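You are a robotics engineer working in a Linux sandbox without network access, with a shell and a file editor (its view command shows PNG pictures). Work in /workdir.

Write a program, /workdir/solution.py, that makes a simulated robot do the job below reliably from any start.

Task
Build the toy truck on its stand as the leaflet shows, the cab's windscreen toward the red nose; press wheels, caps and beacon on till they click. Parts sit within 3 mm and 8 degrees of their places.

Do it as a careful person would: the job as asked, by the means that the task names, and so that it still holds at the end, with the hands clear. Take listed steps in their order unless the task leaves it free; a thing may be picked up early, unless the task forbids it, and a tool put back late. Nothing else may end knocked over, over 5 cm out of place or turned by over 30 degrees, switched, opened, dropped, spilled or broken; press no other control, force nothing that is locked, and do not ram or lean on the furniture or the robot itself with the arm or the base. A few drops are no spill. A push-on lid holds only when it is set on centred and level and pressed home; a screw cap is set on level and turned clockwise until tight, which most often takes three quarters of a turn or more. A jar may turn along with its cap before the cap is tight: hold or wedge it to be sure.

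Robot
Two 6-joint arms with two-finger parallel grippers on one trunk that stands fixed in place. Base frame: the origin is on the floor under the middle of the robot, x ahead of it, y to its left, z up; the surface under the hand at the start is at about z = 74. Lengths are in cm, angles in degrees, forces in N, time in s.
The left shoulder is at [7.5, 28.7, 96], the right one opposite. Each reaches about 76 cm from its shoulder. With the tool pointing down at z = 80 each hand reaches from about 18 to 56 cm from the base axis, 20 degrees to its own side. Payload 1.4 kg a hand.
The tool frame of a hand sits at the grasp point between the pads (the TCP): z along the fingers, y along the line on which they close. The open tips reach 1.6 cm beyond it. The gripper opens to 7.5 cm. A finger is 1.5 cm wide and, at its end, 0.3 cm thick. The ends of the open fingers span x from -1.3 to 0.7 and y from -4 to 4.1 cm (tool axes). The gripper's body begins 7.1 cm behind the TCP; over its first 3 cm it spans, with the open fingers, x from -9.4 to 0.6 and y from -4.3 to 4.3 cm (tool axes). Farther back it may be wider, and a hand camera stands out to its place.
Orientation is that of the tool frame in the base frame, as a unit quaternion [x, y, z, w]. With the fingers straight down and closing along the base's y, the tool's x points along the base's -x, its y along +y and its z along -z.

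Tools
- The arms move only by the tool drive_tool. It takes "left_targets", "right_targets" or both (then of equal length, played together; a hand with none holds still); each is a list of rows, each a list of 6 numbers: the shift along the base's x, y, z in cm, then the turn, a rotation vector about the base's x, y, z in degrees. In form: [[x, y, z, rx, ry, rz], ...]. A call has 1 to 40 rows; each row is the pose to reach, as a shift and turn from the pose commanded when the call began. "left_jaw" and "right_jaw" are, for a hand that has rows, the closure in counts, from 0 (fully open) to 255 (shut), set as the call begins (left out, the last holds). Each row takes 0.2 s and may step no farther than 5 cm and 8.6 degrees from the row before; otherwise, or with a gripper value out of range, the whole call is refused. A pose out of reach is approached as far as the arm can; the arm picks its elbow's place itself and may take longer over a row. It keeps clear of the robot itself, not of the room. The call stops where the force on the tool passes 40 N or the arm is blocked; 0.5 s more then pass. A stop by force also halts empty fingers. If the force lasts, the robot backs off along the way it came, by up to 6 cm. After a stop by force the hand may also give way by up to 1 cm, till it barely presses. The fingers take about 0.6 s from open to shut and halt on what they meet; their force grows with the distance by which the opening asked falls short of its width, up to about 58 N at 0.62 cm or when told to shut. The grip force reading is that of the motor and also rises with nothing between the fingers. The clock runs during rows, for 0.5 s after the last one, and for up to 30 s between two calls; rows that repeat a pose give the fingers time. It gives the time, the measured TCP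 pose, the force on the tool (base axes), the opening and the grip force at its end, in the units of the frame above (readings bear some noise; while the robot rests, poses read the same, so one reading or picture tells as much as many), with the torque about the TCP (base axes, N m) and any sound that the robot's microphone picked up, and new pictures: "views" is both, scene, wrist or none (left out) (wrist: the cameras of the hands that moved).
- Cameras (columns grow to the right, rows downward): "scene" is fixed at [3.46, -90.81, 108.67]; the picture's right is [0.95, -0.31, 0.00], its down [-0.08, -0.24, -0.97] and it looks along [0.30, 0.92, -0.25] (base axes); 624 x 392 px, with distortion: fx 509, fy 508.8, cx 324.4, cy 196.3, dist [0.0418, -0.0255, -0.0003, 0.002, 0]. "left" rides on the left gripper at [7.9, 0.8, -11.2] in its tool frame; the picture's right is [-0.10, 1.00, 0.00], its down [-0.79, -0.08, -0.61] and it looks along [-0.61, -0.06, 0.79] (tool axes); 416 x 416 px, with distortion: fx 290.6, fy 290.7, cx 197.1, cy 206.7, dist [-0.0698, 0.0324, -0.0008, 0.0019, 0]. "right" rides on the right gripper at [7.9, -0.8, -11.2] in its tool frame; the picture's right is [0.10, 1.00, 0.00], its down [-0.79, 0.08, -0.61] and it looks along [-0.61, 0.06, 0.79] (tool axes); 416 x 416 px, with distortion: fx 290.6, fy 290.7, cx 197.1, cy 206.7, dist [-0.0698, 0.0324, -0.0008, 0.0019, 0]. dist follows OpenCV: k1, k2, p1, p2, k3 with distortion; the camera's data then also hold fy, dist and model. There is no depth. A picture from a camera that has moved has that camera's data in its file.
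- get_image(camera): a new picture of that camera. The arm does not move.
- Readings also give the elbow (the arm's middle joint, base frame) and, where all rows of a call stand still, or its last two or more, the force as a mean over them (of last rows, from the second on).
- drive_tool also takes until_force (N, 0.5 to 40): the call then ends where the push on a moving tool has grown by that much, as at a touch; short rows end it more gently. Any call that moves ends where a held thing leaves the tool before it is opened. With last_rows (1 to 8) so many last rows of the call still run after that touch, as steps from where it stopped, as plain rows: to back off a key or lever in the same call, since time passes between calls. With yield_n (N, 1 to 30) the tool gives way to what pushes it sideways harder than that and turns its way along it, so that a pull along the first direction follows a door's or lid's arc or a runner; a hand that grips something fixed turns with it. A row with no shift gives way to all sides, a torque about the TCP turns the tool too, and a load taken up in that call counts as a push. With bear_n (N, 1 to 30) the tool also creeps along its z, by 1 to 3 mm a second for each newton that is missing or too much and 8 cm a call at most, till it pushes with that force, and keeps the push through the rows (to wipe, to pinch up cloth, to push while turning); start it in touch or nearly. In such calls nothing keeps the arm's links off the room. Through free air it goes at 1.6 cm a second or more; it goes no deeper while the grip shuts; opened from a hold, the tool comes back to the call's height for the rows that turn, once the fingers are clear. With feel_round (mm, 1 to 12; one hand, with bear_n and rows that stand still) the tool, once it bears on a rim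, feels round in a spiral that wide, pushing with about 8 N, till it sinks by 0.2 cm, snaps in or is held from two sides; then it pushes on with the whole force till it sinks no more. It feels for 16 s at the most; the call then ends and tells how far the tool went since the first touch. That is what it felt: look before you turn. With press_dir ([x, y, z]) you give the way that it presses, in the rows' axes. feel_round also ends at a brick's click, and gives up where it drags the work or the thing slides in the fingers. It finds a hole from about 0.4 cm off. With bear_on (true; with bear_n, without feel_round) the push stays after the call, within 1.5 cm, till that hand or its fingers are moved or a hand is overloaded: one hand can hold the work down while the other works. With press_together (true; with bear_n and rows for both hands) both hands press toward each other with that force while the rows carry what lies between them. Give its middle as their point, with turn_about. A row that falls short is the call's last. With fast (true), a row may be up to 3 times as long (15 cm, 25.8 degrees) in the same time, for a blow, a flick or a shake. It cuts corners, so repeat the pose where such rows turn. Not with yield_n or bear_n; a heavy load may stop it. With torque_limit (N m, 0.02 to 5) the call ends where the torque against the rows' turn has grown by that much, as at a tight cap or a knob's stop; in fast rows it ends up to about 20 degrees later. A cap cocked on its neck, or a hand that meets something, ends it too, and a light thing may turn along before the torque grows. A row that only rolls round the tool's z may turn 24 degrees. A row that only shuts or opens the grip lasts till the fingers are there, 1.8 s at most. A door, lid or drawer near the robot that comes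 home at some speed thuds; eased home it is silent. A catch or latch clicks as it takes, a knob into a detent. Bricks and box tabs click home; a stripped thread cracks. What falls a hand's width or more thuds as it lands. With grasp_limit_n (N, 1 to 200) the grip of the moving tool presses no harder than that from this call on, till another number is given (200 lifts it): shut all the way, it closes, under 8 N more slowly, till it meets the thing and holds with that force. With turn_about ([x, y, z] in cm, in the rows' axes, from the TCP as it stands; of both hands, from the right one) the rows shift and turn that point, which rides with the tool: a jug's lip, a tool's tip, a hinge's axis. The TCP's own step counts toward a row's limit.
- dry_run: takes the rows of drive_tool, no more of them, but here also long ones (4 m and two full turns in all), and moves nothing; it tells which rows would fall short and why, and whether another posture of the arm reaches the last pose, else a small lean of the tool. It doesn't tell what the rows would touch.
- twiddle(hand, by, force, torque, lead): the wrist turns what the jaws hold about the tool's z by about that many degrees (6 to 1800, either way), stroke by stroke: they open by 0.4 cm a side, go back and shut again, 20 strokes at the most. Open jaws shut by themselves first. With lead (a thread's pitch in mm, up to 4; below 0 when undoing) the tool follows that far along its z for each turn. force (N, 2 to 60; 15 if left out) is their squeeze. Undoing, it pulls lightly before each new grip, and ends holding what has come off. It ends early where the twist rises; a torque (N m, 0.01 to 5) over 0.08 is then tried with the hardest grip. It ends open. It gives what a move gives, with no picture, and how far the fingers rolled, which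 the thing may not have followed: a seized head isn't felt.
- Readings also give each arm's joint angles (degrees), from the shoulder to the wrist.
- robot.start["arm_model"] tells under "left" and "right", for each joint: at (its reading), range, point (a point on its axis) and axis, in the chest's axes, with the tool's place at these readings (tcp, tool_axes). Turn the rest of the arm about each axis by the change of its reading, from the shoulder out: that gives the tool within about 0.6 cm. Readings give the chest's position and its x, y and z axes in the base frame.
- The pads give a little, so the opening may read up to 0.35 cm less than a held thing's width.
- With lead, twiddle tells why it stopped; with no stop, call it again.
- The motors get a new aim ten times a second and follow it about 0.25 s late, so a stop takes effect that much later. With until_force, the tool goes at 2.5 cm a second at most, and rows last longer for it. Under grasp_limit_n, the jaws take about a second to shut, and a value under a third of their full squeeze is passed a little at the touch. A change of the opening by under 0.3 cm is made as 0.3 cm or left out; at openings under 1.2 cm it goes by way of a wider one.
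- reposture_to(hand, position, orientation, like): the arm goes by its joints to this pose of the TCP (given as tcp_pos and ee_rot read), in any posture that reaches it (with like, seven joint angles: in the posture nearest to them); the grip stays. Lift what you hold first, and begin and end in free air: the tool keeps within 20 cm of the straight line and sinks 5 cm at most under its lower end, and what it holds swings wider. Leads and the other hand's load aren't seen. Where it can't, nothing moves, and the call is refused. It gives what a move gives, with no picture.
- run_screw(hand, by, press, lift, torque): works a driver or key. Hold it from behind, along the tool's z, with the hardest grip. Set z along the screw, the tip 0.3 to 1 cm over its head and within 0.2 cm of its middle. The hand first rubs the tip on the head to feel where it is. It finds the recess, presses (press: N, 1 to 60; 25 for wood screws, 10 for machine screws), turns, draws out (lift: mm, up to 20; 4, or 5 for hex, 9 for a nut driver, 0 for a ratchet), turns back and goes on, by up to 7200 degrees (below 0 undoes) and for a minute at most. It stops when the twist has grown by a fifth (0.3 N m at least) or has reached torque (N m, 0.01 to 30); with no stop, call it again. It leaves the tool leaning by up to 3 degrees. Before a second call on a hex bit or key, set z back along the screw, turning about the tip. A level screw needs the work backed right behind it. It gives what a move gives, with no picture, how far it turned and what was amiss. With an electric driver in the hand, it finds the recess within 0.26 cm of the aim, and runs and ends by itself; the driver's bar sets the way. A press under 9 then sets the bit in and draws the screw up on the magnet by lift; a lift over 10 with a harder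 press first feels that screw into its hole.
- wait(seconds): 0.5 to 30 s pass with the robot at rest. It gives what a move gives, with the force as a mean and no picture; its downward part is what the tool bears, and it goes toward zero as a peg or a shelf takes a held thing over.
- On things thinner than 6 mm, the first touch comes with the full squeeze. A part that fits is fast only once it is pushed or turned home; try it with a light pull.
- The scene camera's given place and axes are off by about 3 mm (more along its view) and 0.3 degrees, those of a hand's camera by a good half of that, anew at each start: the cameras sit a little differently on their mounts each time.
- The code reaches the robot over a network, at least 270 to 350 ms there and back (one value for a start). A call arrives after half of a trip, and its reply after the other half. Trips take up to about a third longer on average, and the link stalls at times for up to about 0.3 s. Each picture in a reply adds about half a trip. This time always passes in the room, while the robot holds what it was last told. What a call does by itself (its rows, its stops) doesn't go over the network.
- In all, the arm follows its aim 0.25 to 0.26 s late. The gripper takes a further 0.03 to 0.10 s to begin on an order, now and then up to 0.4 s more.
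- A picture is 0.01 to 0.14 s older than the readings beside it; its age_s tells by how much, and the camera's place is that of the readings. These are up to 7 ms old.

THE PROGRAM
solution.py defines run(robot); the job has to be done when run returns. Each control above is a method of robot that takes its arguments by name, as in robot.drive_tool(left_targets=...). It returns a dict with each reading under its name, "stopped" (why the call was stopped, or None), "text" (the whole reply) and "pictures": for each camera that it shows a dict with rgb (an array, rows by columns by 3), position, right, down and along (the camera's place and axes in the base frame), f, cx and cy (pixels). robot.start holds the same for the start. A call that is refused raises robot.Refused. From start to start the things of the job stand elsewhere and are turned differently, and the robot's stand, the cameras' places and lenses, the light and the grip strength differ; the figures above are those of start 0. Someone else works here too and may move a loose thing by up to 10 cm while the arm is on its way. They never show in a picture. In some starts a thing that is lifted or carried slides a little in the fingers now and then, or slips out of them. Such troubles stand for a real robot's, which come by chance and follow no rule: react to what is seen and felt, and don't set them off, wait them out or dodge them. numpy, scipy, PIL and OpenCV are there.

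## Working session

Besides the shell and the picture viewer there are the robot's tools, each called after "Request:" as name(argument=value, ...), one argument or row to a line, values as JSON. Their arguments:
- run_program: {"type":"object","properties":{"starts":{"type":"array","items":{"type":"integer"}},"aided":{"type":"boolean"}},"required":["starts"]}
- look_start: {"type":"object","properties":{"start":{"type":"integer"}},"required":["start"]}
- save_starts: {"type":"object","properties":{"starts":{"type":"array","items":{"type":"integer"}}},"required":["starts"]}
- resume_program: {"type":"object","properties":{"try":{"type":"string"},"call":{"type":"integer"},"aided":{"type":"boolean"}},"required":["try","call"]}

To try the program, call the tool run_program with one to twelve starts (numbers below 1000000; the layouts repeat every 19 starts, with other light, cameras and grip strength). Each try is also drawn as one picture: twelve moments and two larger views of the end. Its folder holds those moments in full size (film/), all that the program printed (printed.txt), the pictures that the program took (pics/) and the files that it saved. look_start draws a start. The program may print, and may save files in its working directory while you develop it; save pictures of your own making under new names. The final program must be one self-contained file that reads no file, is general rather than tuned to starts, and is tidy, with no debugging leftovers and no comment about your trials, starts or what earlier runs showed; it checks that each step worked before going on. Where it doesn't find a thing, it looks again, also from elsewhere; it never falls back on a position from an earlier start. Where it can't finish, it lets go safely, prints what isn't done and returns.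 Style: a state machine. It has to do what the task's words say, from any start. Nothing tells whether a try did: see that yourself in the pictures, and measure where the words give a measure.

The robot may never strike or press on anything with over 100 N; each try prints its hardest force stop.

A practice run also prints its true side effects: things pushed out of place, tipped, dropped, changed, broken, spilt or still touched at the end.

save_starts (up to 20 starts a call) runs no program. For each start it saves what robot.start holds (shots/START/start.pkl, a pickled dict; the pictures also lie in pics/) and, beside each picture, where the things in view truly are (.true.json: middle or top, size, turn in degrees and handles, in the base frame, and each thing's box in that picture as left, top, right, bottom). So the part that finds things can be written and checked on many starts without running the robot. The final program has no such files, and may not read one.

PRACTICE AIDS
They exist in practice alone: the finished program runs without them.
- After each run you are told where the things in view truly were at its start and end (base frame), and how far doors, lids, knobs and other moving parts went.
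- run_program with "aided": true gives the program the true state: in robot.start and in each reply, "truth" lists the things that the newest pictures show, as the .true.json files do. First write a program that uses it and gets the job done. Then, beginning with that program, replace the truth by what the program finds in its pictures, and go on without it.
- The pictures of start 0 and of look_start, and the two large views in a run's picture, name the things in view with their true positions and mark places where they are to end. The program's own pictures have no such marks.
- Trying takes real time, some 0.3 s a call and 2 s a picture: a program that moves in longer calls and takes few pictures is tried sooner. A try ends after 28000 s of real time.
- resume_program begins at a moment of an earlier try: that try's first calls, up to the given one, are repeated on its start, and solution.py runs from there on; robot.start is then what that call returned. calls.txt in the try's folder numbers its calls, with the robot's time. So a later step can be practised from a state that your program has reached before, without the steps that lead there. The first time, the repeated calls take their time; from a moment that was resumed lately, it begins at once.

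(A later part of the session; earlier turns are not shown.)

```bash
cd /workdir; sed -n 286,428p src/g_scene.py
```

```text
        if fit.quality > 0.5:
            self.accept(view, view.hand, fit)
        return fit

    def blobs(self, view, colour, others):
        """Middle and area of each patch of a colour that no known thing accounts for."""
        mask = (view.share(colour) > 0.5).astype(np.uint8) * view.lens.inside
        for shape, frame in others:
            silhouette(view, shape, frame, mask, 0, rim=5)
        mask = cv2.morphologyEx(mask, cv2.MORPH_CLOSE, np.ones((3, 3), np.uint8))
        mask = cv2.morphologyEx(mask, cv2.MORPH_OPEN, np.ones((3, 3), np.uint8))
        _, _, stats, middles = cv2.connectedComponentsWithStats(mask)
        return [(middle, area) for middle, area in zip(middles[1:], stats[1:, cv2.CC_STAT_AREA]) if area > 15]

    def find_chassis(self, view):
        """Finds the chassis on its stand in a picture from above."""
        others = self.blockers(view.hand)
        blobs = sorted(self.blobs(view, 'red', others), key=lambda blob: -blob[1])[:12]
        wood = cv2.blur(view.share('wood'), (5, 5))
        grid = np.array([[x, y, 0] for x in np.linspace(-9, 7, 12) for y in np.linspace(-3.5, 3.5, 6)])
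        ring = np.array([[x, y, -2] for x in np.linspace(-9, 9, 12) for y in (-6.5, 6.5)])
        rated = []
        for pixel, _ in blobs:
            nose = view.on_level(pixel, CHASSIS_LEVEL)
            for yaw in np.arange(0, 360, 6) * DEG:
                for across in (-3.3, 0, 3.3):
                    frame = flat_pose(*nose, yaw) @ pose((-8.5, across, 0))
                    inside, around = (view.project(apply(frame, points))[None] for points in (grid, ring))
                    rated.append((sample(wood, inside).mean() * sample(view.share('mat'), around).mean(), frame))
        fits = []
        for _, guess in sorted(rated, key=lambda item: -item[0])[:4]:
            fits.append(self.search(view, CHASSIS.shape, guess, spread([1, 1, 2], 4), others))
        best = max(fits, key=lambda fit: fit.support, default=None)
        if best is None or best.quality < 0.33 or best.expected < 90:
            return False
        level = flat_pose(*best.frame[:2, 3], MAT_LEVEL, yaw_of(best.frame))
        self.mat = self.add(MAT, level, spread([10, 10, 0.001], [0.001, 0.001, 20]))
        self.stand = self.add(STAND, ON_STAND, spread(0.02, 0.05), self.mat)
        self.chassis = self.lead = self.add(CHASSIS, ON_STAND, spread([0.05, 0.05, 0.015], [0.1, 0.05, 0.5]), self.mat)
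        for thing in self.things:
            thing.fitted = thing.sure = True
        doubt = self.belief.doubt(self.chassis, (view.hand, 'camera'))
        self.accept(view, self.chassis,
                    Fit(CHASSIS.shape, level @ ON_STAND, doubt, [view], others, (1.5, 0.9), best.frame))
        self.anchor(view)
        return True

    def find_deck(self, view):
        """Looks for the deck on its rests."""
        rests, others = self.frame(self.mat) @ ON_RESTS, self.blockers(view.hand)
        own = spread([0.5, 0.5, 0.05], [1, 1, 3])
        doubt = own + self.belief.doubt(self.mat, (view.hand, 'camera'))
        guesses = [rests @ flat_pose(0, 0, 0, yaw) for yaw in (0, np.pi)]
        fit, guess = max(((self.search(view, DECK.shape, guess, doubt, others), guess) for guess in guesses),
                         key=lambda item: item[0].support)
        if fit.quality > 0.45 and fit.support > 60 and fit.surprise < 25:
            fit.guess, fit.own = guess, own
            self.adopt(view, self.add(DECK, guess, own), fit)

    def find_leaflet(self, view):
        """Looks for the leaflet behind the mat; till it is found, a wide one is assumed."""
        def ends_there(frame):
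            points = apply(frame, ACROSS_LEAFLET_ENDS)
            seen = view.sees(points.reshape(-1, 3), others).reshape(points.shape[:2])
            paper, rows = sample(view.share('bright'), view.project(points)), seen[:, :3].all(axis=1)
            return rows.sum() > 2 and paper[rows, 0].mean() > 0.6 and paper[:, 1:][seen[:, 1:]].mean() < 0.3

        wider_fingers = finger_shape(round(self.openings[view.hand] + 1, 1)), self.frame(view.hand)
        others, mat = self.blockers(view.hand) + [wider_fingers], self.frame(self.mat)
        doubt = spread([2, 2, 0.2], [1, 1, 4], mat[:3, :3])
        fits = [Fit(LEAFLET.shape, mat @ flat_pose(x, y, TABLE_LEVEL - MAT_LEVEL, 0), doubt, [view], others,
                    (12, 8, 4, 2, 1)) for x in np.arange(-10, 11, 2) for y in (13.5, 16)]
        fits = [fit for fit in fits if fit.quality > 0.65 and fit.support > 25 and fit.surprise < 12
                and np.linalg.eigvalsh(fit.covariance[:2, :2]).max() < 0.6 ** 2 and ends_there(fit.frame)]
        if fits:
            best = max(fits, key=lambda fit: fit.support)
            self.leaflet = self.add(LEAFLET, best.frame, spread([0.7, 0.7, 0.2], [1.5, 1.5, 1.5]))
            self.leaflet.fitted = True

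    def off_mat(self, points):
        """How far points lie outside the mat's outline; negative within it."""
        local = apply(inverse(self.frame(self.mat)), points)[..., :2]
        return np.maximum(np.array(MAT_BOX[::2]) - local, local - np.array(MAT_BOX[1::2])).max(axis=-1)

    def resting_guesses(self, view, kind, pixel, levels):
        """The poses in which a part could rest, on these levels or else on the mat or table, and show at this pixel."""
        edge = self.off_mat(view.on_level(pixel, MAT_LEVEL + 0.5))
        levels = levels or [level for level, fits in ((MAT_LEVEL, edge < 1), (TABLE_LEVEL, edge > -1)) if fits]
        for level in [DECK_LEVEL - 0.4] if kind is DECK else levels:
            for rest, height, yaws in kind.rests:
                for yaw in yaws:
                    rotation = turn(EZ, yaw) @ rest
                    anchor = rotation @ kind.anchor + (0.8 * height * EZ if kind.colour == 'bright' else 0)
                    yield pose(view.on_level(pixel, level + height + anchor[2]) - anchor, rotation)

    def tipped_guesses(self, view, kind, pixel):
        """The poses in which a part that lay flat could have tipped over the mat's edge and show at this pixel."""
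        point = view.on_level(pixel, MAT_LEVEL + 0.5)
        outward = unit([self.off_mat(point + axis) - self.off_mat(point - axis) for axis in (EX, EY, EZ)])
        tipping = turn(np.cross(EZ, outward), np.arcsin((MAT_LEVEL - TABLE_LEVEL) / (kind.shape.radius + 0.4)))
        return [about(guess[:3, 3], tipping) @ guess
                for guess in self.resting_guesses(view, kind, pixel, [MAT_LEVEL - 0.3]) if guess[2, 3] < MAT_LEVEL + 1]

    def identify(self, view, kind, pixel, others, loose=False, tries=5, levels=()):
        """Fits of a part to the patch of its colour at this pixel, the likeliest first; a loose one may lean."""
        point, patch = view.on_level(pixel, MAT_LEVEL + 1), Patch(view, kind, pixel, others)
        guesses = sorted(self.resting_guesses(view, kind, pixel, levels),
                         key=lambda guess: -patch.overlap(guess) - (kind in SLEEVES and guess[2, 2] > 0.99))
        at_edge = abs(self.off_mat(point)) < kind.shape.radius + 0.5
        lever = carry(point - self.frame(self.mat)[:3, 3])
        doubt = lever @ self.belief.doubt(self.mat, (view.hand, 'camera')) @ lever.T
        fits, trials = [], list(product(guesses[:tries], (15,) if loose else (1.5, 15) if at_edge else (1.5,)))
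        if at_edge and not loose and kind not in (*SLEEVES, DECK):
            trials += product(sorted(self.tipped_guesses(view, kind, pixel), key=patch.overlap)[-2:], (10,))
        for guess, tilt in trials:
            if patch.overlap(guess) > 0.3:
                own = spread([1, 1, 0.5 if loose or at_edge else 0.05], [tilt, tilt, 15])
                fit = Fit(kind.shape, guess, own + doubt, [view], others, (5, 3, 1.5, 0.9))
                fit.guess, fit.own = guess, own
                fit.merit = patch.rate(fit) - 0.01 * fit.surprise - 0.005 * tilt * (1 + (kind in SLEEVES))
                fits.append(fit)
        return sorted(fits, key=lambda fit: -fit.merit)

    def intrudes(self, shape, frame, things):
        """Those of the things that a shape at this pose would be well inside of."""
        points = apply(frame, shape.cloud)
        return [thing for thing in things if thing is not self.mat and np.mean(
            thing.shape.distance(apply(inverse(self.frame(thing)), points)) < (-0.4 if thing.fitted else 0)) > 0.1]

    def discover(self, view, kinds, reach, keen=False):
        """Adds the parts of these kinds that the view shows within reach of the mat; if keen, in odd poses too."""
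        if DECK in kinds and not self.of_kind(DECK):
            self.find_deck(view)
        for kind in kinds:
            others = self.blockers(view.hand)
            masks = [item for item in others if item[0] is not MAT.shape]
            for pixel, area in self.blobs(view, kind.colour, masks):
                point = view.on_level(pixel, MAT_LEVEL + 1)
                distance = np.linalg.norm(point - view.camera[:3, 3])
                size = area * (distance / view.lens.f) ** 2
                if distance > 42 or self.off_mat(point) > reach or not kind.sizes[0] < size < kind.sizes[1]:
                    continue
                fits = self.identify(view, kind, pixel, others)[:1]
```

```bash
cd /workdir; cat show.py | head -40; python3 show.py 033_start247 4 1 - 399 400 403 404 405 406 430 431
```

```text
# usage: show.py run cols scale crop n1 n2 ... [run2 n..]   (n = call number; suffix l/r picks the hand; prefix + draws the estimate)
from replay import *
a=sys.argv; cols=int(a[2]); scale=float(a[3]); crop=None if a[4]=='-' else [int(x) for x in a[4].split(',')]
KINDS={k.name:k for k in [CHASSIS,STAND,MAT,LEAFLET]+LOOSE_KINDS}
ims=[]
for x in [a[1]]+a[5:]:
    if 'start' in x:
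        d='runs/'+x; log=records(d+'/log.pkl'); seen=records(d+'/seen.pkl') if os.path.exists(d+'/seen.pkl') else []
        first=int(open(d+'/first.txt').read()) if os.path.exists(d+'/first.txt') else 0; continue
    over=x[0]=='+'; x=x.lstrip('+'); h={'l':'left','r':'right'}.get(x[-1]); n=int(x.rstrip('lr'))
    while not log[n-first][2]['pictures']: n+=1
    pics=log[n-first][2]['pictures']; h=h or list(pics)[0]; p=dict(pics[h]); p['rgb']=cv2.imdecode(p['rgb'],1)
    s=[s for s in seen if s[0]==n and s[1]==h]; L=Lens(p)
    if s: L.casts=list(s[-1][3])
    v=View(L,p,s[-1][2] if s else np.eye(4))
    items=[(KINDS[k].shape,f) for k,f,_ in s[-1][6] if k not in('mat','leaflet')] if over and s else []
    ims.append(draw(v,items,scale,crop,others=[(finger_shape(round(s[-1][5],1)),s[-1][4])] if items else (),text='%s #%d %s'%(d[-7:],n,h)))
sheet(ims,'v/a.png',cols,1)
```

View /workdir/v/a.png

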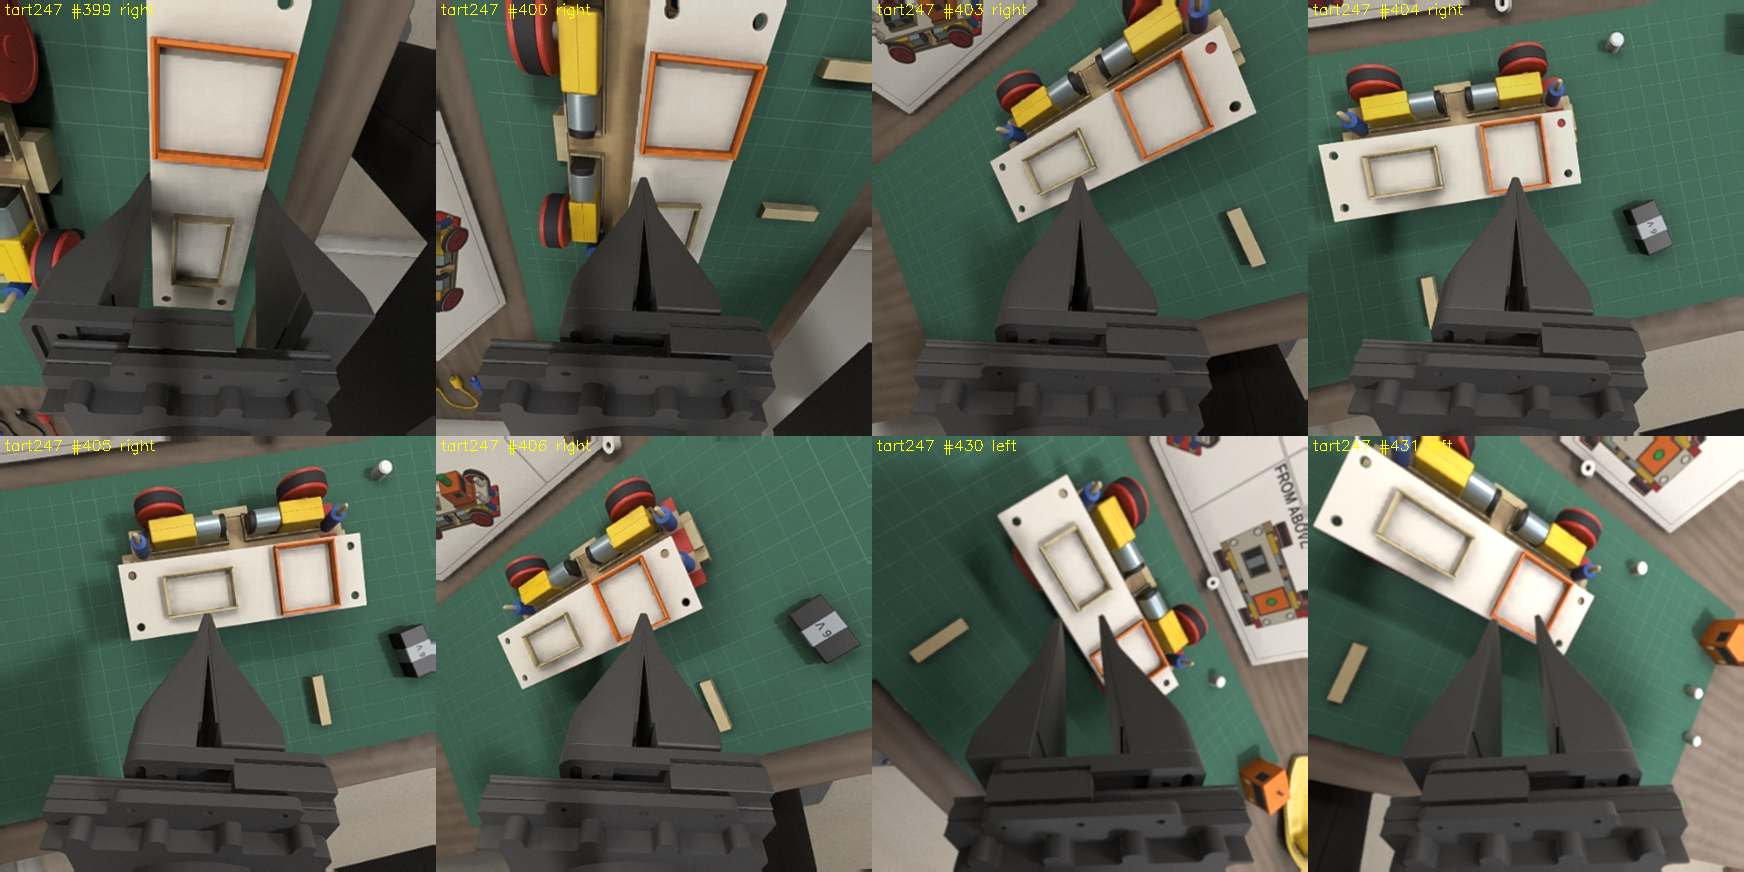

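```bash
cd /workdir; cat src/c_parts.py; cat ck.py; cat e3.py; cat e2.py
```

```text
# ---------------------------------------------------------------- the kit

TABLE_LEVEL, MAT_LEVEL, CHASSIS_LEVEL = 74.0, 75.1, 77.1
CORNERS = [(1, 1), (1, -1), (-1, 1), (-1, -1)]
POST_X, POST_Y, POST_HEIGHT = 8.4, 1.9, 3.5
AXLE_X = 2.06
MAT_BOX = (-33.85, 33.85, -19.45, 10.45)
ALONG_X = pose(rotation=axes_from(EZ, EX))


def face(position, normal):
    """A frame on an upright face: x runs level along it, y up and z out."""
    return pose(position, axes_from(EZ, normal))


def chassis_shape():
    """x points to the nose, and the origin is on the plate's top."""
    solids = [box(-9.3, 9.3, -3.9, 3.9, -0.4, 0, 'wood')]
    for sx, sy in CORNERS:
        solids += fence(sx * 0.7, sx * 7.6, sy * 1.4, sy * 3.9, 0.2, 0.6, 'wood')
        solids.append(cylinder(0.24, 0, POST_HEIGHT, 'wood', sx * POST_X, sy * POST_Y, count=12))
    marks = [patch(rectangle(7.7, 9.3, *across), 0, 'red', 'any') for across in ((-3.9, -2.7), (-1.1, 1.1), (2.7, 3.9))]
    return Shape(solids, marks, step=0.25)


def stand_shape():
    """The rail and the blocks between which the chassis lies loose, in its frame."""
    floor = MAT_LEVEL - CHASSIS_LEVEL
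    solids = [box(-10.2, 10.2, -2.15, 2.15, floor, -0.4, 'wood')]
    for side in (1, -1):
        solids += [box(-1.6, 1.6, side * 4.0, side * 4.8, floor, 0, 'wood'),
                   box(side * 9.4, side * 10.2, -1.2, 1.2, -0.4, 0, 'wood')]
    return Shape(solids, step=0.25)


def mat_shape():
    """The mat, in the axes of the chassis that stands on it, with the origin on its top."""
    return Shape([], [patch(rectangle(*MAT_BOX), 0, 'mat', 'any')], step=1.0,
                 plain=[box(*MAT_BOX, TABLE_LEVEL - MAT_LEVEL, -0.02, 'wood')])


class Grid:
    """The lines that are printed on the mat, as stretches from one crossing to the next."""

    def __init__(self):
        across = [(x, y - 4.5, 0, 0, 1, 0) for x in range(-32, 33, 2) for y in range(-12, 13, 2)]
        along = [(x, y - 4.5, 0, 1, 0, 0) for x in range(-31, 32, 2) for y in range(-13, 14, 2)]
        self.points, self.tangents = np.hsplit(np.array(across + along, float), 2)
        self.spots = self.points[:, None] + np.linspace(-0.8, 0.8, 17)[:, None] * self.tangents[:, None]


def leaflet_shape():
    """The leaflet on its easel, in the chassis's axes, with the origin at the middle of its foot."""
    lean = pose(rotation=turn(EX, 60 * DEG))
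    outline = rectangle(-22, 22, 0, 30.5)
    return Shape([], [patch(outline, 0, 'white', 'any', lean)], step=1.0,
                 plain=[Solid(outline, -3, -0.02, 'white', frame=lean)])


def motor_shape():
    """x points to the gearbox end and z along the axle."""
    can = circle(1.0, count=28)
    can[:, 1] = can[:, 1].clip(-0.75, 0.75)
    can = can[np.sort(ConvexHull(can).vertices)]
    solids = [box(-0.54, 3.14, -1.08, 1.08, -0.93, 0.93, 'yellow'),
              Solid(can, -2.66, -0.54, 'grey', smooth=True, frame=ALONG_X),
              Solid(can, -3.13, -2.66, 'black', smooth=True, frame=ALONG_X),
              cylinder(0.44, 0.93, 1.33, 'any', AXLE_X, count=12),
              cylinder(0.26, 1.33, 2.23, 'any', AXLE_X, count=12)]
    return Shape(solids, step=0.15)


def wheel_shape():
    """z points out of the closed face."""
    hole = patch(circle(0.28, count=16), 0, 'any', 'red', pose((0, 0, -0.78), turn(EX, np.pi)))
    return Shape([cylinder(2.08, -0.54, 0.54, 'black', count=48), cylinder(2.02, 0.54, 0.78, 'red', count=48),
                  cylinder(2.02, -0.78, -0.54, 'red', count=48)], [hole], creases=False)


def sleeve_shape(colour, radius, length, hole, top=None):
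    """A spacer or, with a bevelled top of some colour, a cap or beacon: the hole is at the end toward -z."""
    below = pose((0, 0, -length / 2), turn(EX, np.pi))
    marks = [patch(circle(hole, count=12), 0, 'any', colour, below)]
    if not top:
        marks.append(patch(circle(hole, count=12), length / 2, 'any', colour))
        return Shape([cylinder(radius, -length / 2, length / 2, colour)], marks, step=0.12)
    marks.append(patch(circle(radius - 0.02), length / 2 - 0.06, top, 'any'))
    return Shape([cylinder(radius, -length / 2, length / 2 - 0.08, colour)], marks, step=0.12,
                 plain=[cylinder(radius - 0.14, length / 2 - 0.08, length / 2, top)])


def cab_shape():
    """x points out of the windscreen, and the origin is in the middle of the box."""
    marks = [patch(rectangle(-1.87, 1.87, 0.1, 1.45), 0, 'any', 'orange', face((2.0, 0, 0), EX))]
    for side in (1, -1):
        marks.append(patch(rectangle(-side * 0.12, -side * 1.54, 0.2, 1.4), 0, 'any', 'orange',
                           face((0, side * 2.3, 0), side * EY)))
    return Shape([box(-2.0, 2.0, -2.3, 2.3, -1.8, 1.8, 'orange'), cylinder(0.24, 1.8, 2.6, 'any', count=12)], marks)


def battery_shape():
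    return Shape([box(low, high, -1.3, 1.3, -0.8, 0.8, colour)
                  for low, high, colour in ((-2.3, -0.73, 'black'), (-0.73, 0.73, 'white'), (0.73, 2.3, 'black'))])


def deck_shape():
    """x points to the cab's frame, and the origin is on the plate's top."""
    solids = ([box(-9.3, 9.3, -2.8, 2.8, -0.4, 0, 'white')] + fence(2.3, 6.9, -2.6, 2.6, 0.2, 0.5, 'orange')
              + fence(-6.2, -1.0, -1.6, 1.6, 0.2, 0.5, 'wood'))
    marks = [patch(circle(0.28, sx * POST_X, sy * POST_Y, 12), 0, 'any', 'white') for sx, sy in CORNERS]
    return Shape(solids, marks, step=0.25)


class Kind:
    """A sort of part: its shape, the colour it is found by, the ways it can rest and the grip (N) it bears."""

    def __init__(self, name, count, shape, colour, rests, sizes=None, anchor=(0, 0, 0), spun=False, period=360,
                 grip=200):
        self.name, self.count, self.shape, self.colour, self.grip = name, count, shape, colour, grip
        self.colours = {solid.colours[0] for solid in shape.solids} - {'any'}
        self.sizes, self.anchor, self.spun, self.period = sizes, np.array(anchor, float), spun, period
        self.rests = []
        for rotation in rests:
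            upright = spun and abs(rotation[2, 2]) > 0.99
            yaws = [0.0] if upright else np.arange(0, period, 20) * DEG
            self.rests.append((rotation, -(shape.corners @ rotation[2]).min(), yaws))

    def __repr__(self):
        return self.name

    def apart(self, frame, other):
        """How far two poses are from taking up the same room."""
        if self.spun:
            return (np.linalg.norm(frame[:3, 3] - other[:3, 3])
                    + self.shape.radius * np.linalg.norm(np.cross(frame[:3, 2], other[:3, 2])))
        twists = [twist_between(frame @ flat_pose(0, 0, 0, angle * DEG), other) for angle in range(0, 360, self.period)]
        return min(np.linalg.norm(twist[:3]) + self.shape.radius * np.linalg.norm(twist[3:]) / 2 for twist in twists)


def rolled(*degrees):
    return [turn(EX, angle * DEG) for angle in degrees]


def pitched(*degrees):
    return [turn(EY, angle * DEG) for angle in degrees]


GRID = Grid()
CHASSIS = Kind('chassis', 1, chassis_shape(), 'wood', [])
STAND = Kind('stand', 1, stand_shape(), 'wood', [])
MAT = Kind('mat', 1, mat_shape(), 'mat', [])
LEAFLET = Kind('leaflet', 1, leaflet_shape(), 'white', [])
DECK = Kind('deck', 1, deck_shape(), 'orange', rolled(0), (1.5, 16), anchor=(4.6, 0, 0.3))
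MOTOR = Kind('motor', 4, motor_shape(), 'yellow', rolled(0, 90, -90, 140, -140) + pitched(90, -90), (2, 22),
             anchor=(1.3, 0, 0))
WHEEL = Kind('wheel', 4, wheel_shape(), 'red', rolled(0, 90), (2, 26), spun=True)
SPACER = Kind('spacer', 4, sleeve_shape('blue', 0.64, 2.28, 0.27), 'blue', rolled(0, 90), (0.6, 6), spun=True,
              period=180)
CAP = Kind('cap', 4, sleeve_shape('grey', 0.64, 1.4, 0.25, 'white'), 'bright', rolled(0, 90), (0.5, 4.5), spun=True)
BEACON = Kind('beacon', 1, sleeve_shape('green', 0.79, 1.5, 0.25, 'green'), 'green', rolled(0, 90), (0.8, 7), spun=True)
CAB = Kind('cab', 1, cab_shape(), 'orange', rolled(0, 90, -90) + pitched(90, -90), (7, 45), grip=7)
BATTERY = Kind('battery', 1, battery_shape(), 'bright', rolled(0, 90), (1.5, 9), period=180)
LOOSE_KINDS = [DECK, MOTOR, WHEEL, CAB, SPACER, BEACON, CAP, BATTERY]
HOLLOW, SLEEVES = [WHEEL, CAP, BEACON], [SPACER, CAP, BEACON]
HALF_TURNS = {kind: pose(rotation=turn(EZ if kind is CAB else EX, np.pi)) for kind in HOLLOW + [CAB, MOTOR]}
WINDOWS = np.array([(2.0, across, 0.8, 1, 0, 0) for across in (-1.2, 0, 1.2)]
                   + [(along, 2.3 * side, 0.8, 0, side, 0) for side in (1, -1) for along in (0.55, 0.85, 1.15)])

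# ---------------------------------------------------------------- the robot's own parts

PLATFORM = Shape([], plain=[box(-30, 16.8, -45, 45, 79, 86.3, 'black'), box(-12, 8, -9, 9, 79, 170, 'black')])
FINGER_OUTLINES = [([(0.56, 1.6), (-0.64, 1.6), (-2.78, -1.2), (0.6, -1.2)], 0.27, 0.75),
                   ([(0.6, -1.2), (-2.9, -1.2), (-6.2, -4.0), (0.6, -4.0)], 0.75, 1.75),
                   ([(0.6, -4.0), (-6.2, -4.0), (-9.4, -5.1), (-9.4, -7.1), (0.6, -7.1)], 2.4, 2.4)]


def finger_solids(side, opening):
    """The sections of one finger in the tool frame, from its tip back."""
    frame = pose((0, side * (opening / 2 + 0.03), 0), np.column_stack([EX, -side * EZ, side * EY]))
    solids = []
    for outline, thin, thick in FINGER_OUTLINES:
        outline = np.array(outline)[::-side]
        heights = np.interp(outline[:, 1], [outline[:, 1].min(), outline[:, 1].max()], [thick, thin])
        solids.append(Solid(outline * [1, -side], 0, heights, 'black', frame=frame))
    return solids


@lru_cache(maxsize=200)
def finger_shape(opening):
    """Both fingers and the gripper's body, as the hand's own camera sees them."""
    left, right = finger_solids(1, opening), finger_solids(-1, opening)
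    return Shape([left[0], right[0]], plain=left[1:] + right[1:] + [box(-9.4, 0.8, -6.4, 6.4, -10, -5.6, 'black')],
                 creases=False)


@lru_cache(maxsize=200)
def hand_shape(side, opening):
    """The room that a hand takes up, with its wrist and camera, and with some to spare far from the tips."""
    camera = pose((7.9, 0.78 * side, -11.3), axes_from([-0.79, -0.08 * side, -0.61], [-0.61, -0.06 * side, 0.79]))
    reach = opening / 2 + 2.7
    body = [box(-9.7, 0.8, -reach, reach, -7.1, -4.9, 'black'), box(-9.4, 0.8, -5.0, 5.0, -8.6, -7.1, 'black'),
            box(-9.0, -1.0, -3.4, 3.4, -11.4, -8.6, 'black'), cylinder(3.2, -19.5, -11.4, 'black', -4.4, count=8),
            box(-2.0, 8.0, -1.2, 1.2, -13.0, -11.4, 'black'),
            box(-1.3, 1.3, -1.3, 1.3, -2.5, 0.3, 'black', frame=camera)]
    return Shape(finger_solids(1, opening) + finger_solids(-1, opening) + body, step=0.45)
import sys,pickle,types
import numpy as np
src=open('/workdir/solution.py').read(); exec(compile(src,'solution.py','exec'),globals())
import os,time,re,traceback
exec(open('/workdir/rec.py').read().split('def brief')[0],globals())
def run(robot):
    n=int(open('/workdir/resume.txt').read())
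    start_job(robot,resume=('030_start209',n,'study'),limit=n+22)
def run(robot):
    if robot.start['clock']>5: start_job(robot,resume=('025_start43',673,'choose'),limit=730)
    else: start_job(robot,limit=950)
```

```bash
cd /workdir; cat src/j_plan.py
```

```text
# ---------------------------------------------------------------- choosing grasps

class Grasps:
    """The ways to take one kind of part, as poses of the tool in the part's frame.

    A pinch is the axis that the fingers close on, the part's width along it, the middle and half size
    of the face or line that the fingers can touch, the spots on it to aim at, and a cost.
    """

    def __init__(self, kind, pinches):
        self.shape, self.fitting = kind.shape, {}
        rows = []
        for axis, width, middle, half, aims, cost in pinches:
            grid = np.stack(np.meshgrid(*(np.linspace(-h, h, 1 + int(12 * h)) for h in half)), axis=-1).reshape(-1, 3)
            for sense, angle in product((1,) if kind.spun and not axis[2] else (1, -1), np.arange(0, 360, 5) * DEG):
                rotation = axes_from(sense * axis, turn(axis, angle) @ np.roll(axis, 1))
                for aim, bite in product(aims, (-0.2, 0.1, 0.35, 0.65, 1.0, 1.5)):
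                    offset = np.array([-0.04 - 0.15 * bite, 0, 1.6 - bite]) - aim @ rotation
                    x, _, z = (grid @ rotation + offset).T
                    held = (x < 0.43) & (z < 1.45) & (x > -0.45 - 0.76 * (1.6 - z))
                    cover = np.hypot(np.ptp(x[held]), np.ptp(z[held])) if held.any() else 0
                    if cover > 0.4 and (bite > 0.3 or not kind.spun or abs(rotation[2, 2]) > 0.5):
                        rows.append((pose(middle - rotation @ offset, rotation), width,
                                     cost + 0.8 * ramp(cover, 1.3, 0.4) + 0.3 * ramp(bite, 1.0, -0.2)))
        self.frames, self.widths, self.costs = (np.array(column) for column in zip(*rows))

    def fits(self, index, side):
        """Whether the hand itself keeps clear of the part in this grasp."""
        if (index, side) not in self.fitting:
            points = apply(inverse(self.frames[index]), self.shape.cloud)
            hand = hand_shape(side, round(self.widths[index] + 0.4, 1))
            self.fitting[index, side] = hand.distance(points).min() > 0.1
        return self.fitting[index, side]


def sleeve_pinches(width, length, aims):
    """A sleeve is best taken by its side at these spots; where room is short, near an end or by both ends."""
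    line, ends = (0, 0, length / 2), [sense * (length / 2 - short) * EZ for sense in (1, -1) for short in (0.35, 0.05)]
    return [(EY, width, MIDDLE, line, aims, 0), (EY, width, MIDDLE, line, ends, 0.8),
            (EZ, length, MIDDLE, (0.35 * width, 0.35 * width, 0), [MIDDLE], 0.8)]


MIDDLE = np.zeros(3)
SIGHT = unit([-7.9, 0, 11.2])
PINCHES = {
    MOTOR: [(EX, 6.3, MIDDLE, (0, 0.9, 0.7), [MIDDLE], 0), (EZ, 1.86, 0.5 * EX, (0.9, 1.1, 0), [MIDDLE], 0),
            (EY, 2.2, 0.9 * EX, (1.4, 0, 0.9), [MIDDLE], 0)],
    WHEEL: [(EY, 4.2, MIDDLE, (0, 0, 0.6), [MIDDLE, 0.35 * EZ], 0)],
    SPACER: sleeve_pinches(1.3, 2.3, [0.45 * EZ, -0.45 * EZ]),
    CAP: sleeve_pinches(1.3, 1.4, [MIDDLE]),
    BEACON: sleeve_pinches(1.6, 1.5, [MIDDLE]),
    DECK: [(EY, 5.6, np.array([along, 0, -0.2]), (2, 0, 0.2), [MIDDLE], 0.15 * abs(along)) for along in (0, -4, 4)],
    BATTERY: [(EX, 4.6, MIDDLE, (0, 1.3, 0.8), [0.2 * EZ], 0), (EY, 2.6, MIDDLE, (2, 0, 0.8), [0.2 * EZ], 0)],
    CAB: [(EX, 4.0, MIDDLE, (0, 2, 1.8), [0.3 * EZ], 0), (EY, 4.6, MIDDLE, (1.8, 0, 1.8), [0.3 * EZ], 0)],
}


@lru_cache(maxsize=None)
def grasps_of(kind):
    return Grasps(kind, PINCHES[kind])


@lru_cache(maxsize=200)
def hand_points(side, opening):
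    """A few points at the hand's extremes, and more that cover it."""
    shape = hand_shape(side, opening)
    cloud = shape.cloud[shape.cloud[:, 2] > -14]
    cells = np.round(cloud / np.where(cloud[:, 2:] > -1.5, 0.45, 1.6))
    leans = np.array([[np.sin(angle), across, np.cos(angle)] for angle in (-1.1, -0.3, 0.3, 1.1)
                      for across in (-0.2, 0.2)])
    extremes = shape.corners[np.unique((shape.corners @ leans.T).argmax(axis=0))]
    return extremes, cloud[np.unique(cells, axis=0, return_index=True)[1]]


def lookalikes(kind, frame, spins=24):
    """The poses in which a part takes up the same room; the first has a round part's y axis level."""
    if not kind.spun:
        return [frame @ pose(rotation=turn(EZ, angle * DEG)) for angle in range(0, 360, kind.period)]
    level = np.arctan2(frame[2, 1], frame[2, 0])
    flips = [np.eye(3), turn(EY, np.pi)] if kind.period == 180 else [np.eye(3)]
    return [frame @ pose(rotation=turn(EZ, level + 2 * np.pi * k / spins) @ flip)
            for flip in flips for k in range(spins)]


class Stand:
    """What each grasp costs one hand at each of some places of a part.

    A place has poses that are alike, and offsets along which the hand comes and goes. The costs
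    are first guessed from the relief and put right, when one is wanted, by an exact check. The fingers
    open by gape more than the part is wide, and may come nearer to other things than usual by brush.
    """

    BATCH = 3000

    def __init__(self, room, relief, kind, places, gape, usable, brush):
        self.room, self.grasps, self.gape, self.brush = room, grasps_of(kind), gape, brush
        self.offsets = [offsets for _, offsets in places]
        self.frames = np.array([frame for frames, _ in places for frame in frames])
        self.bounds = np.cumsum([0] + [len(frames) for frames, _ in places])
        self.costs = np.full((len(self.frames), len(self.grasps.frames)), np.inf, np.float32)
        self.checked = set()
        downward = self.frames[:, 2, :3] @ self.grasps.frames[:, :3, 2].T < -0.45
        for width in np.unique(self.grasps.widths):
            pairs = np.argwhere(downward & (self.grasps.widths == width) & usable)
            for first in range(0, len(pairs), self.BATCH):
                self.guess(relief, self.opening(width), *pairs[first:first + self.BATCH].T)
        self.best = np.minimum.reduceat(self.costs, self.bounds[:-1], axis=0)

    def guess(self, relief, opening, rows, columns):
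        """Fills in the costs of these pairs of pose and grasp."""
        room, least = self.room, 0.1 - 6 * self.brush
        tools = self.frames[rows] @ self.grasps.frames[columns]
        extremes, cover = hand_points(room.side, opening)
        keep = self.clearance(relief, tools, extremes) > least
        rows, columns, tools = rows[keep], columns[keep], tools[keep]
        free = joint_room(room.scene.belief.joints_for(room.hand, tools))
        keep = free > 3 * DEG
        rows, columns, tools, free = rows[keep], columns[keep], tools[keep], free[keep]
        gaps = self.clearance(relief, tools, cover)
        self.costs[rows, columns] = (np.where(gaps > least, 1.2 * ramp(gaps, 0.55, 0.1), np.inf)
                                     + ramp(free, 16 * DEG, 3 * DEG)
                                     + 1.5 * (1 + tools[:, 2, 2]) + 2 * np.abs(tools[:, 2, 1])
                                     + self.grasps.costs[columns] / 2)

    @staticmethod
    def clearance(relief, tools, points):
        return relief.above(points @ tools[:, :3, :3].transpose(0, 2, 1) + tools[:, None, :3, 3]).min(axis=1, initial=9)

    def opening(self, width):
        return round(min(width + self.gape, OPEN), 1)

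    def row(self, place, grasp):
        return self.bounds[place] + self.costs[self.bounds[place]:self.bounds[place + 1], grasp].argmin()

    def frame(self, place, grasp):
        return self.frames[self.row(place, grasp)]

    def confirm(self, place, grasp):
        """Checks the best pose for this place and grasp, and tells whether its cost stands."""
        row = self.row(place, grasp)
        if (row, grasp) in self.checked:
            return True
        self.checked.add((row, grasp))
        if not self.grasps.fits(grasp, self.room.side):
            self.costs[:, grasp] = self.best[:, grasp] = np.inf
            return False
        tool, gap, belief = self.frames[row] @ self.grasps.frames[grasp], np.inf, self.room.scene.belief
        slanted = [up * upward(tool) for up in (1.5, 3.5) if abs(tool[2, 1]) > 0.1]
        for offset in self.offsets[place] + slanted:
            solve = belief.joints_near if offset[2] > 2.4 else belief.joints_for
            joints = solve(self.room.hand, shifted(tool, offset))
            if joint_room(joints) < 2 * DEG or not self.room.arm_fits(joints):
                gap = -1
            if gap > -self.brush:
                opening = self.opening(self.grasps.widths[grasp])
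                gap = min(gap, self.room.hand_gap(belief.tool_at(self.room.hand, joints), opening))
        extra = 0.6 * ramp(gap, 0.3, 0.05) + 3 * ramp(gap, 0.05, -0.1) if gap > 0.05 - self.brush else np.inf
        self.costs[row, grasp] += extra
        self.best[place, grasp] = self.costs[self.bounds[place]:self.bounds[place + 1], grasp].min()
        return extra < 0.15


class Move:
    """One carry of a part by one hand: to a seat, or else to a rest on the mat."""

    def __init__(self, start, end, place, grasp, cost):
        self.hand, self.cost, self.place = start.room.hand, cost, place
        self.risk = start.best[0, grasp] + start.grasps.costs[grasp] / 2
        self.source, self.target = start.frame(0, grasp), end.frame(place, grasp)
        self.grasp, self.width = start.grasps.frames[grasp], start.grasps.widths[grasp]
        self.opening, self.seat, self.lean = start.opening(self.width), None, 0.0


class Planner:
    """Finds how to bring a part to one of its seats, by way of a rest on the mat if need be."""

    LIFT = [np.zeros(3), 1.5 * EZ, 3.5 * EZ]
    REGRASP, RISKY = 1.5, 2.8

    def __init__(self, scene, thing, seats, failures=0):
        self.scene, self.thing, self.kind = scene, thing, thing.kind
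        self.rooms = [Room(scene, hand, [thing], alone=True) for hand in SIDES]
        self.relief = Relief(self.rooms[0])
        self.ends = [(seat, lean) for seat in seats for lean in seat.leans]
        self.goals = self.stands([(lookalikes(self.kind, seat.pose(seat.short, lean)), seat.way_in())
                                  for seat, lean in self.ends], 0.5)
        chance = np.random.default_rng(failures)
        for goal in self.goals:
            rises = goal.frames[:, 2, :3] @ (goal.grasps.frames[:, :3, :3] @ -SIGHT).T
            goal.costs += 7 * ramp(np.arcsin(rises.clip(-1, 1)), 42 * DEG, 12 * DEG)
            goal.costs += np.repeat([abs(lean) / (5 * DEG) for _, lean in self.ends], np.diff(goal.bounds))[:, None]
            goal.costs += min(0.3 * failures, 1.5) * chance.random((len(goal.costs), 1), np.float32)
            goal.costs += min(0.3 * failures, 1.5) * chance.random(goal.costs.shape[1], np.float32)
            goal.best = np.minimum.reduceat(goal.costs, goal.bounds[:-1], axis=0)

    def stands(self, places, gape, usable=True, brush=0.0):
        return [Stand(room, self.relief, self.kind, places, gape, usable, brush) for room in self.rooms]

    def spots(self):
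        """Free places on the mat, well apart from one another."""
        mat = self.scene.frame(self.scene.mat)
        x, y = np.meshgrid(np.arange(MAT_BOX[0] + 4, MAT_BOX[1] - 3.9, 1.5),
                           np.arange(MAT_BOX[2] + 4, MAT_BOX[3] - 3.9, 1.5))
        points = apply(mat, np.c_[x.ravel(), y.ravel(), np.zeros(x.size)])
        cloud = self.rooms[0].cloud
        taken = cloud[(cloud[:, 2] > MAT_LEVEL + 0.3) & (cloud[:, 2] < MAT_LEVEL + 12)]
        covered = np.r_[taken, apply(mat, MAT_CELLS[self.scene.cover > 0.45])]
        free = np.minimum(*(cKDTree(some[:, :2]).query(points[:, :2])[0] + more
                            for some, more in ((taken, 0), (covered, 0.7))))
        free[self.relief.above(points) < -0.3] = 0
        spots = []
        while len(spots) < 8 and free.max() > self.kind.shape.radius + 1:
            spots.append(points[free.argmax()])
            free[np.linalg.norm(points - spots[-1], axis=1) < 7] = 0
        return spots

    def rests(self, hole_up=False):
        """Poses in which the part may be let go on the mat, each with the pose that it settles in."""
        result, ways = [], self.kind.rests[:3]
        if hole_up:
            ways.append((turn(EX, np.pi), *ways[0][1:]))
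        for spot in self.spots():
            for rest, height, yaws in ways:
                leans = (0, -15, 15) if self.kind is MOTOR and abs(rest[2, 2]) < 0.5 else (0,)
                for yaw in yaws:
                    spins = 2 if len(yaws) > 1 else 24
                    settled = lookalikes(self.kind, pose(spot + height * EZ, turn(EZ, yaw) @ rest), spins)
                    for lean in leans:
                        rotation = turn(EZ, yaw) @ rest @ turn(EX, lean * DEG)
                        clear = 0.08 - (self.kind.shape.corners @ rotation[2]).min()
                        held = lookalikes(self.kind, pose(spot + clear * EZ, rotation), spins)
                        result.append((held, settled, abs(lean) / 50))
        return result

    @staticmethod
    def cheapest(starts, ends, onward=0.0, limit=400):
        """The best move from a start to an end that is clear of everything, or None."""
        for _ in range(limit):
            totals = np.array([start.best + end.best + np.reshape(onward, (-1, 1)) for start, end in zip(starts, ends)])
            arm, place, grasp = np.unravel_index(totals.argmin(), totals.shape)
            if not np.isfinite(totals[arm, place, grasp]):
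                return None
            if starts[arm].confirm(0, grasp) and ends[arm].confirm(place, grasp):
                return Move(starts[arm], ends[arm], place, grasp, totals[arm, place, grasp])
        return None

    def plan(self):
        """The next move for the part, or None.

        It is first fetched to a free place on the mat if no way to a seat shows, or only one by a risky grasp.
        """
        here = [(lookalikes(self.kind, self.scene.frame(self.thing)), self.LIFT)]
        for gape, depth, brush in ((1.2, 1, 0), (0.6, 1, 0), (0.8, 2, 0), (0.5, 1, 0.15), (0.5, 2, 0.15)):
            starts = self.stands(here, gape, brush=brush)
            direct = self.cheapest(starts, self.goals) if self.thing.way_known else None
            if direct:
                direct.seat, direct.lean = self.ends[direct.place]
            moves = [direct] if direct and direct.cost < 3 else [direct, self.by_rests(starts, depth)]
            if any(moves):
                move = min(filter(None, moves), key=lambda move: move.cost)
                risky = move.risk > self.RISKY and not self.thing.carries
                safer = self.fetch(self.stands(here, 0.8)) if risky else None
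                return safer if safer and safer.risk < move.risk - 0.5 else move
        return self.fetch(starts)

    def fetch(self, starts):
        """The easiest move to any free place on the mat, or None."""
        places = [(frames, self.LIFT) for frames, _, _ in self.rests(hole_up=self.kind in HOLLOW)]
        return self.cheapest(starts, self.stands(places, 0.8)) if places else None

    def by_rests(self, starts, depth):
        """The first move of the best way to a seat over this many rests, or None."""
        rests = self.rests()
        takes = np.isfinite([start.best[0] for start in starts]).any(axis=0)
        gives = np.isfinite([goal.best.min(axis=0) for goal in self.goals]).any(axis=0)
        if not rests or not takes.any() or not gives.any():
            return None
        downs = self.stands([(frames, self.LIFT) for frames, _, _ in rests], 0.8, takes | (depth > 1))
        ups = self.stands([(frames, self.LIFT) for _, frames, _ in rests], 1.2, gives | (depth > 1))
        here = self.scene.frame(self.thing)[:3, 3]
        toll = self.REGRASP + np.array([cost + 0.01 * np.linalg.norm(frames[0][:3, 3] - here)
                                        for frames, _, cost in rests])
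        for _ in range(300):
            ends, onward, stages = self.goals, np.zeros(len(self.ends)), []
            for _ in range(depth):
                totals = np.array([up.best + (end.best + onward[:, None]).min(axis=0) for up, end in zip(ups, ends)])
                stages.append((ends, onward, totals))
                ends, onward = downs, toll + totals.min(axis=(0, 2))
            move = self.cheapest(starts, downs, onward)
            if move is None or self.goes_on(move.place, ups, stages):
                return move
        return None

    @staticmethod
    def goes_on(place, ups, stages):
        """Checks the best moves that would follow from a rest."""
        for ends, onward, totals in reversed(stages):
            arm, grasp = np.unravel_index(totals[:, place].argmin(), totals[:, place].shape)
            source, place = place, (ends[arm].best[:, grasp] + onward).argmin()
            if not (ends[arm].confirm(place, grasp) and ups[arm].confirm(source, grasp)):
                return False
        return True


class Seat:
    """The place of a part on the thing in another seat. The part goes in along -z of its base.

    These are distances from home: it meets the mouth at stroke, is pushed toward each of the stages, where it has to
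    get within a limit, and rests at short when it is let go.
    """

    WAYS = {
        CHASSIS: (0, {}, 0),
        MOTOR: (0.6, {0.12: 0.4, -0.08: 0.22}, 0),
        WHEEL: (0.92, {0.35: 0.63, -0.15: 0.34}, 0.2),
        SPACER: (3.5, {3.0: 3.28, 2.55: 2.98}, 2.7),
        DECK: (1.2, {0.6: 0.88, 0.15: 0.43}, 0.15),
        CAP: (0.8, {0.25: 0.53, 0.08: 0.48}, 0.2),
        BATTERY: (0.5, {-0.1: 0.26}, 0),
        CAB: (0.5, {-0.1: 0.22}, 0),
        BEACON: (0.8, {0.25: 0.53, 0.08: 0.48}, 0.2),
    }

    def __init__(self, scene, kind, base, frame):
        self.scene, self.kind, self.base, self.frame = scene, kind, base, frame
        self.stroke, self.stages, self.short = self.WAYS[kind]
        self.push_fit, self.lift = kind in HOLLOW, 2.6 if kind is WHEEL else 1.5
        self.leans = np.array([0, -5, 5, -9, 9, -13, 13] if kind is MOTOR else [0]) * DEG
        self.thing, self.done, self.clicked, self.presses = None, False, False, 0

    @property
    def inward(self):
        return -self.scene.frame(self.base.thing)[:3, 2]

    def pose(self, short=0.0, lean=0.0):
        """The part's pose this far short of home; a motor may lean in its cradle, on one long edge."""
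        frame = self.scene.frame(self.base.thing) @ self.frame
        frame = about(frame[:3, 3] + 0.8 * self.inward, turn(frame[:3, 0], lean)) @ frame
        return shifted(frame, -(short + 0.9 * abs(lean)) * self.inward)

    def way_in(self):
        mouth = -(self.stroke - self.short + 1.0) * self.inward
        return [np.zeros(3), mouth, mouth + self.lift * EZ]

    def left(self, frame):
        """How far a part at this pose is short of home."""
        return (self.pose()[:3, 3] - frame[:3, 3]) @ self.inward

    def holds(self, frame):
        """Whether a part at this pose is in the seat, if not yet pressed home."""
        home = self.pose()
        aside = np.linalg.norm(np.cross(frame[:3, 3] - home[:3, 3], self.inward))
        if self.kind.spun:
            tilt = np.arcsin(min(np.linalg.norm(np.cross(frame[:3, 2], home[:3, 2])), 1))
        else:
            tilt = min(np.linalg.norm(twist_between(alike, home)[3:]) for alike in lookalikes(self.kind, frame))
        loose = self.push_fit and not self.clicked
        return (aside < (0.4 if loose else 0.27) and self.left(frame) < (0.65 if loose else 0.22)
                and tilt < (15 if loose else 9 if self.kind.spun else 5) * DEG)


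def leaflet_steps(scene):
    """The seats on the truck, step by step as the leaflet has them; the wheels on the far side come first."""
    stand = Seat(scene, CHASSIS, None, None)
    stand.thing = scene.chassis
    motors = [Seat(scene, MOTOR, stand, pose((4.15 * sx, 2.65 * sy, 1.1), axes_from(-sx * sy * EZ, sy * EY)))
              for sx, sy in CORNERS]
    wheels = [Seat(scene, WHEEL, motor, pose((AXLE_X, 0, 2.11))) for motor in motors]
    spacers = [Seat(scene, SPACER, stand, pose((POST_X * sx, POST_Y * sy, 1.15))) for sx, sy in CORNERS]
    deck = Seat(scene, DECK, stand, pose((0, 0, 2.7)))
    caps = [Seat(scene, CAP, stand, pose((POST_X * sx, POST_Y * sy, 3.4))) for sx, sy in CORNERS]
    battery = Seat(scene, BATTERY, deck, pose((-3.6, 0, 0.8)))
    cab = Seat(scene, CAB, deck, pose((4.6, 0, 1.8)))
    beacon = Seat(scene, BEACON, cab, pose((0, 0, 2.55)))
    far = [wheel for wheel in wheels if scene.frame(scene.chassis)[0, :3] @ wheel.base.frame[:3, 3] > 0]
    near = [wheel for wheel in wheels if wheel not in far]
    return [motors, far, near, spacers, [deck], caps, [battery], [cab], [beacon]]


FINGERTIPS = np.array([-0.04, 0, 1.6])


def squeezing_poses(seat):
    """Poses of the tool, with costs, from which its fingers press a wheel and its motor together."""
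    motor = seat.scene.frame(seat.base.thing)
    for sense, lean, roll in product((1, -1), np.arange(-60, 61, 5) * DEG, np.arange(-16, 17, 2) * DEG):
        rotation = turn(motor[:3, 0], roll) @ axes_from(sense * motor[:3, 2], -EZ) @ turn(EY, lean)
        tips = apply(motor, (AXLE_X, 0, 1.1)) + (0.3 - 0.4 * abs(lean)) * rotation[:, 2]
        yield pose(tips - rotation @ FINGERTIPS, rotation), abs(lean) + abs(roll) / (5 * DEG)


def pressing_poses(seat):
    """Poses of the tool, with costs, in which its shut fingertips rest on top of a part."""
    top = apply(seat.pose(seat.short), (0, 0, seat.kind.shape.half[2]))
    for yaw, lean, roll in product(np.arange(0, 360, 15) * DEG, np.arange(-40, 41, 10) * DEG,
                                   np.arange(-30, 31, 10) * DEG):
        rotation = turn(EZ, yaw) @ turn(EX, roll) @ turn(EY, lean) @ DOWN
        corner = FINGERTIPS - np.array([0.6, 0.27, 0]) * np.clip(8 * rotation[2], -1, 1)
        lever = np.hypot(*(rotation @ (WRIST_TO_TCP + 5 * EZ))[:2])
        yield pose(top - rotation @ corner, rotation), 0.5 * np.hypot(lean, roll) + 0.1 * lever


def nudging_poses(scene, edge):
    """Poses of the tool, with costs, in which its shut fingertips are beside this edge of the chassis."""
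    stand, chassis, side = scene.frame(scene.stand), scene.belief.values[scene.chassis], unit(edge)
    spot = edge + np.sign(yaw_of(chassis)) * np.cross(side, EZ) * (2.5 if side[1] else 0.5)
    tips = apply(stand, apply(chassis, spot) * [1, 1, 0] + 1.1 * side + 0.45 * EZ)
    for sense, lean, roll in product((1, -1), np.arange(-30, 31, 5) * DEG, np.arange(-30, 31, 5) * DEG):
        rotation = axes_from(sense * stand[:3, :3] @ side, -EZ) @ turn(EX, roll) @ turn(EY, lean)
        yield pose(tips - rotation @ FINGERTIPS + 0.6 * abs(lean) * EZ, rotation), np.hypot(lean, roll)


def best_pose(scene, poses, opening, without, working, brush):
    """The hand and the pose, out of these, that are clear of everything, but for a brush (cm), and cost least."""
    tools, costs = (np.array(column) for column in zip(*poses))
    ranked = []
    for hand in SIDES:
        room = Room(scene, hand, without, alone=True)
        free = np.minimum(*(joint_room(scene.belief.joints_for(hand, tools + pose(up * EZ) - np.eye(4)))
                            for up in (0, 2)))
        totals = costs + ramp(free, 16 * DEG, 0) + 0.3 * (hand != working)
        ranked += [(totals[index], room, tools[index]) for index in np.flatnonzero(free > 1.5 * DEG)]
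    best = np.inf, None, None
    for total, room, tool in sorted(ranked, key=lambda item: item[0]):
        if total < best[0] and room.arm_fits(scene.belief.joints_for(room.hand, tool)):
            gap = min(room.hand_gap(shifted(tool, up * way), opening)
                      for up in (0, 1.5, 3) for way in (EZ, upward(tool)))
            total += ramp(gap, 0.4, 0) + 3 * ramp(gap, 0.03, -0.2)
            if gap > 0.03 - brush and total < best[0]:
                best = total, room.hand, tool
    if not best[1]:
        raise Setback('no room to press the part home')
    return best[1:]
```

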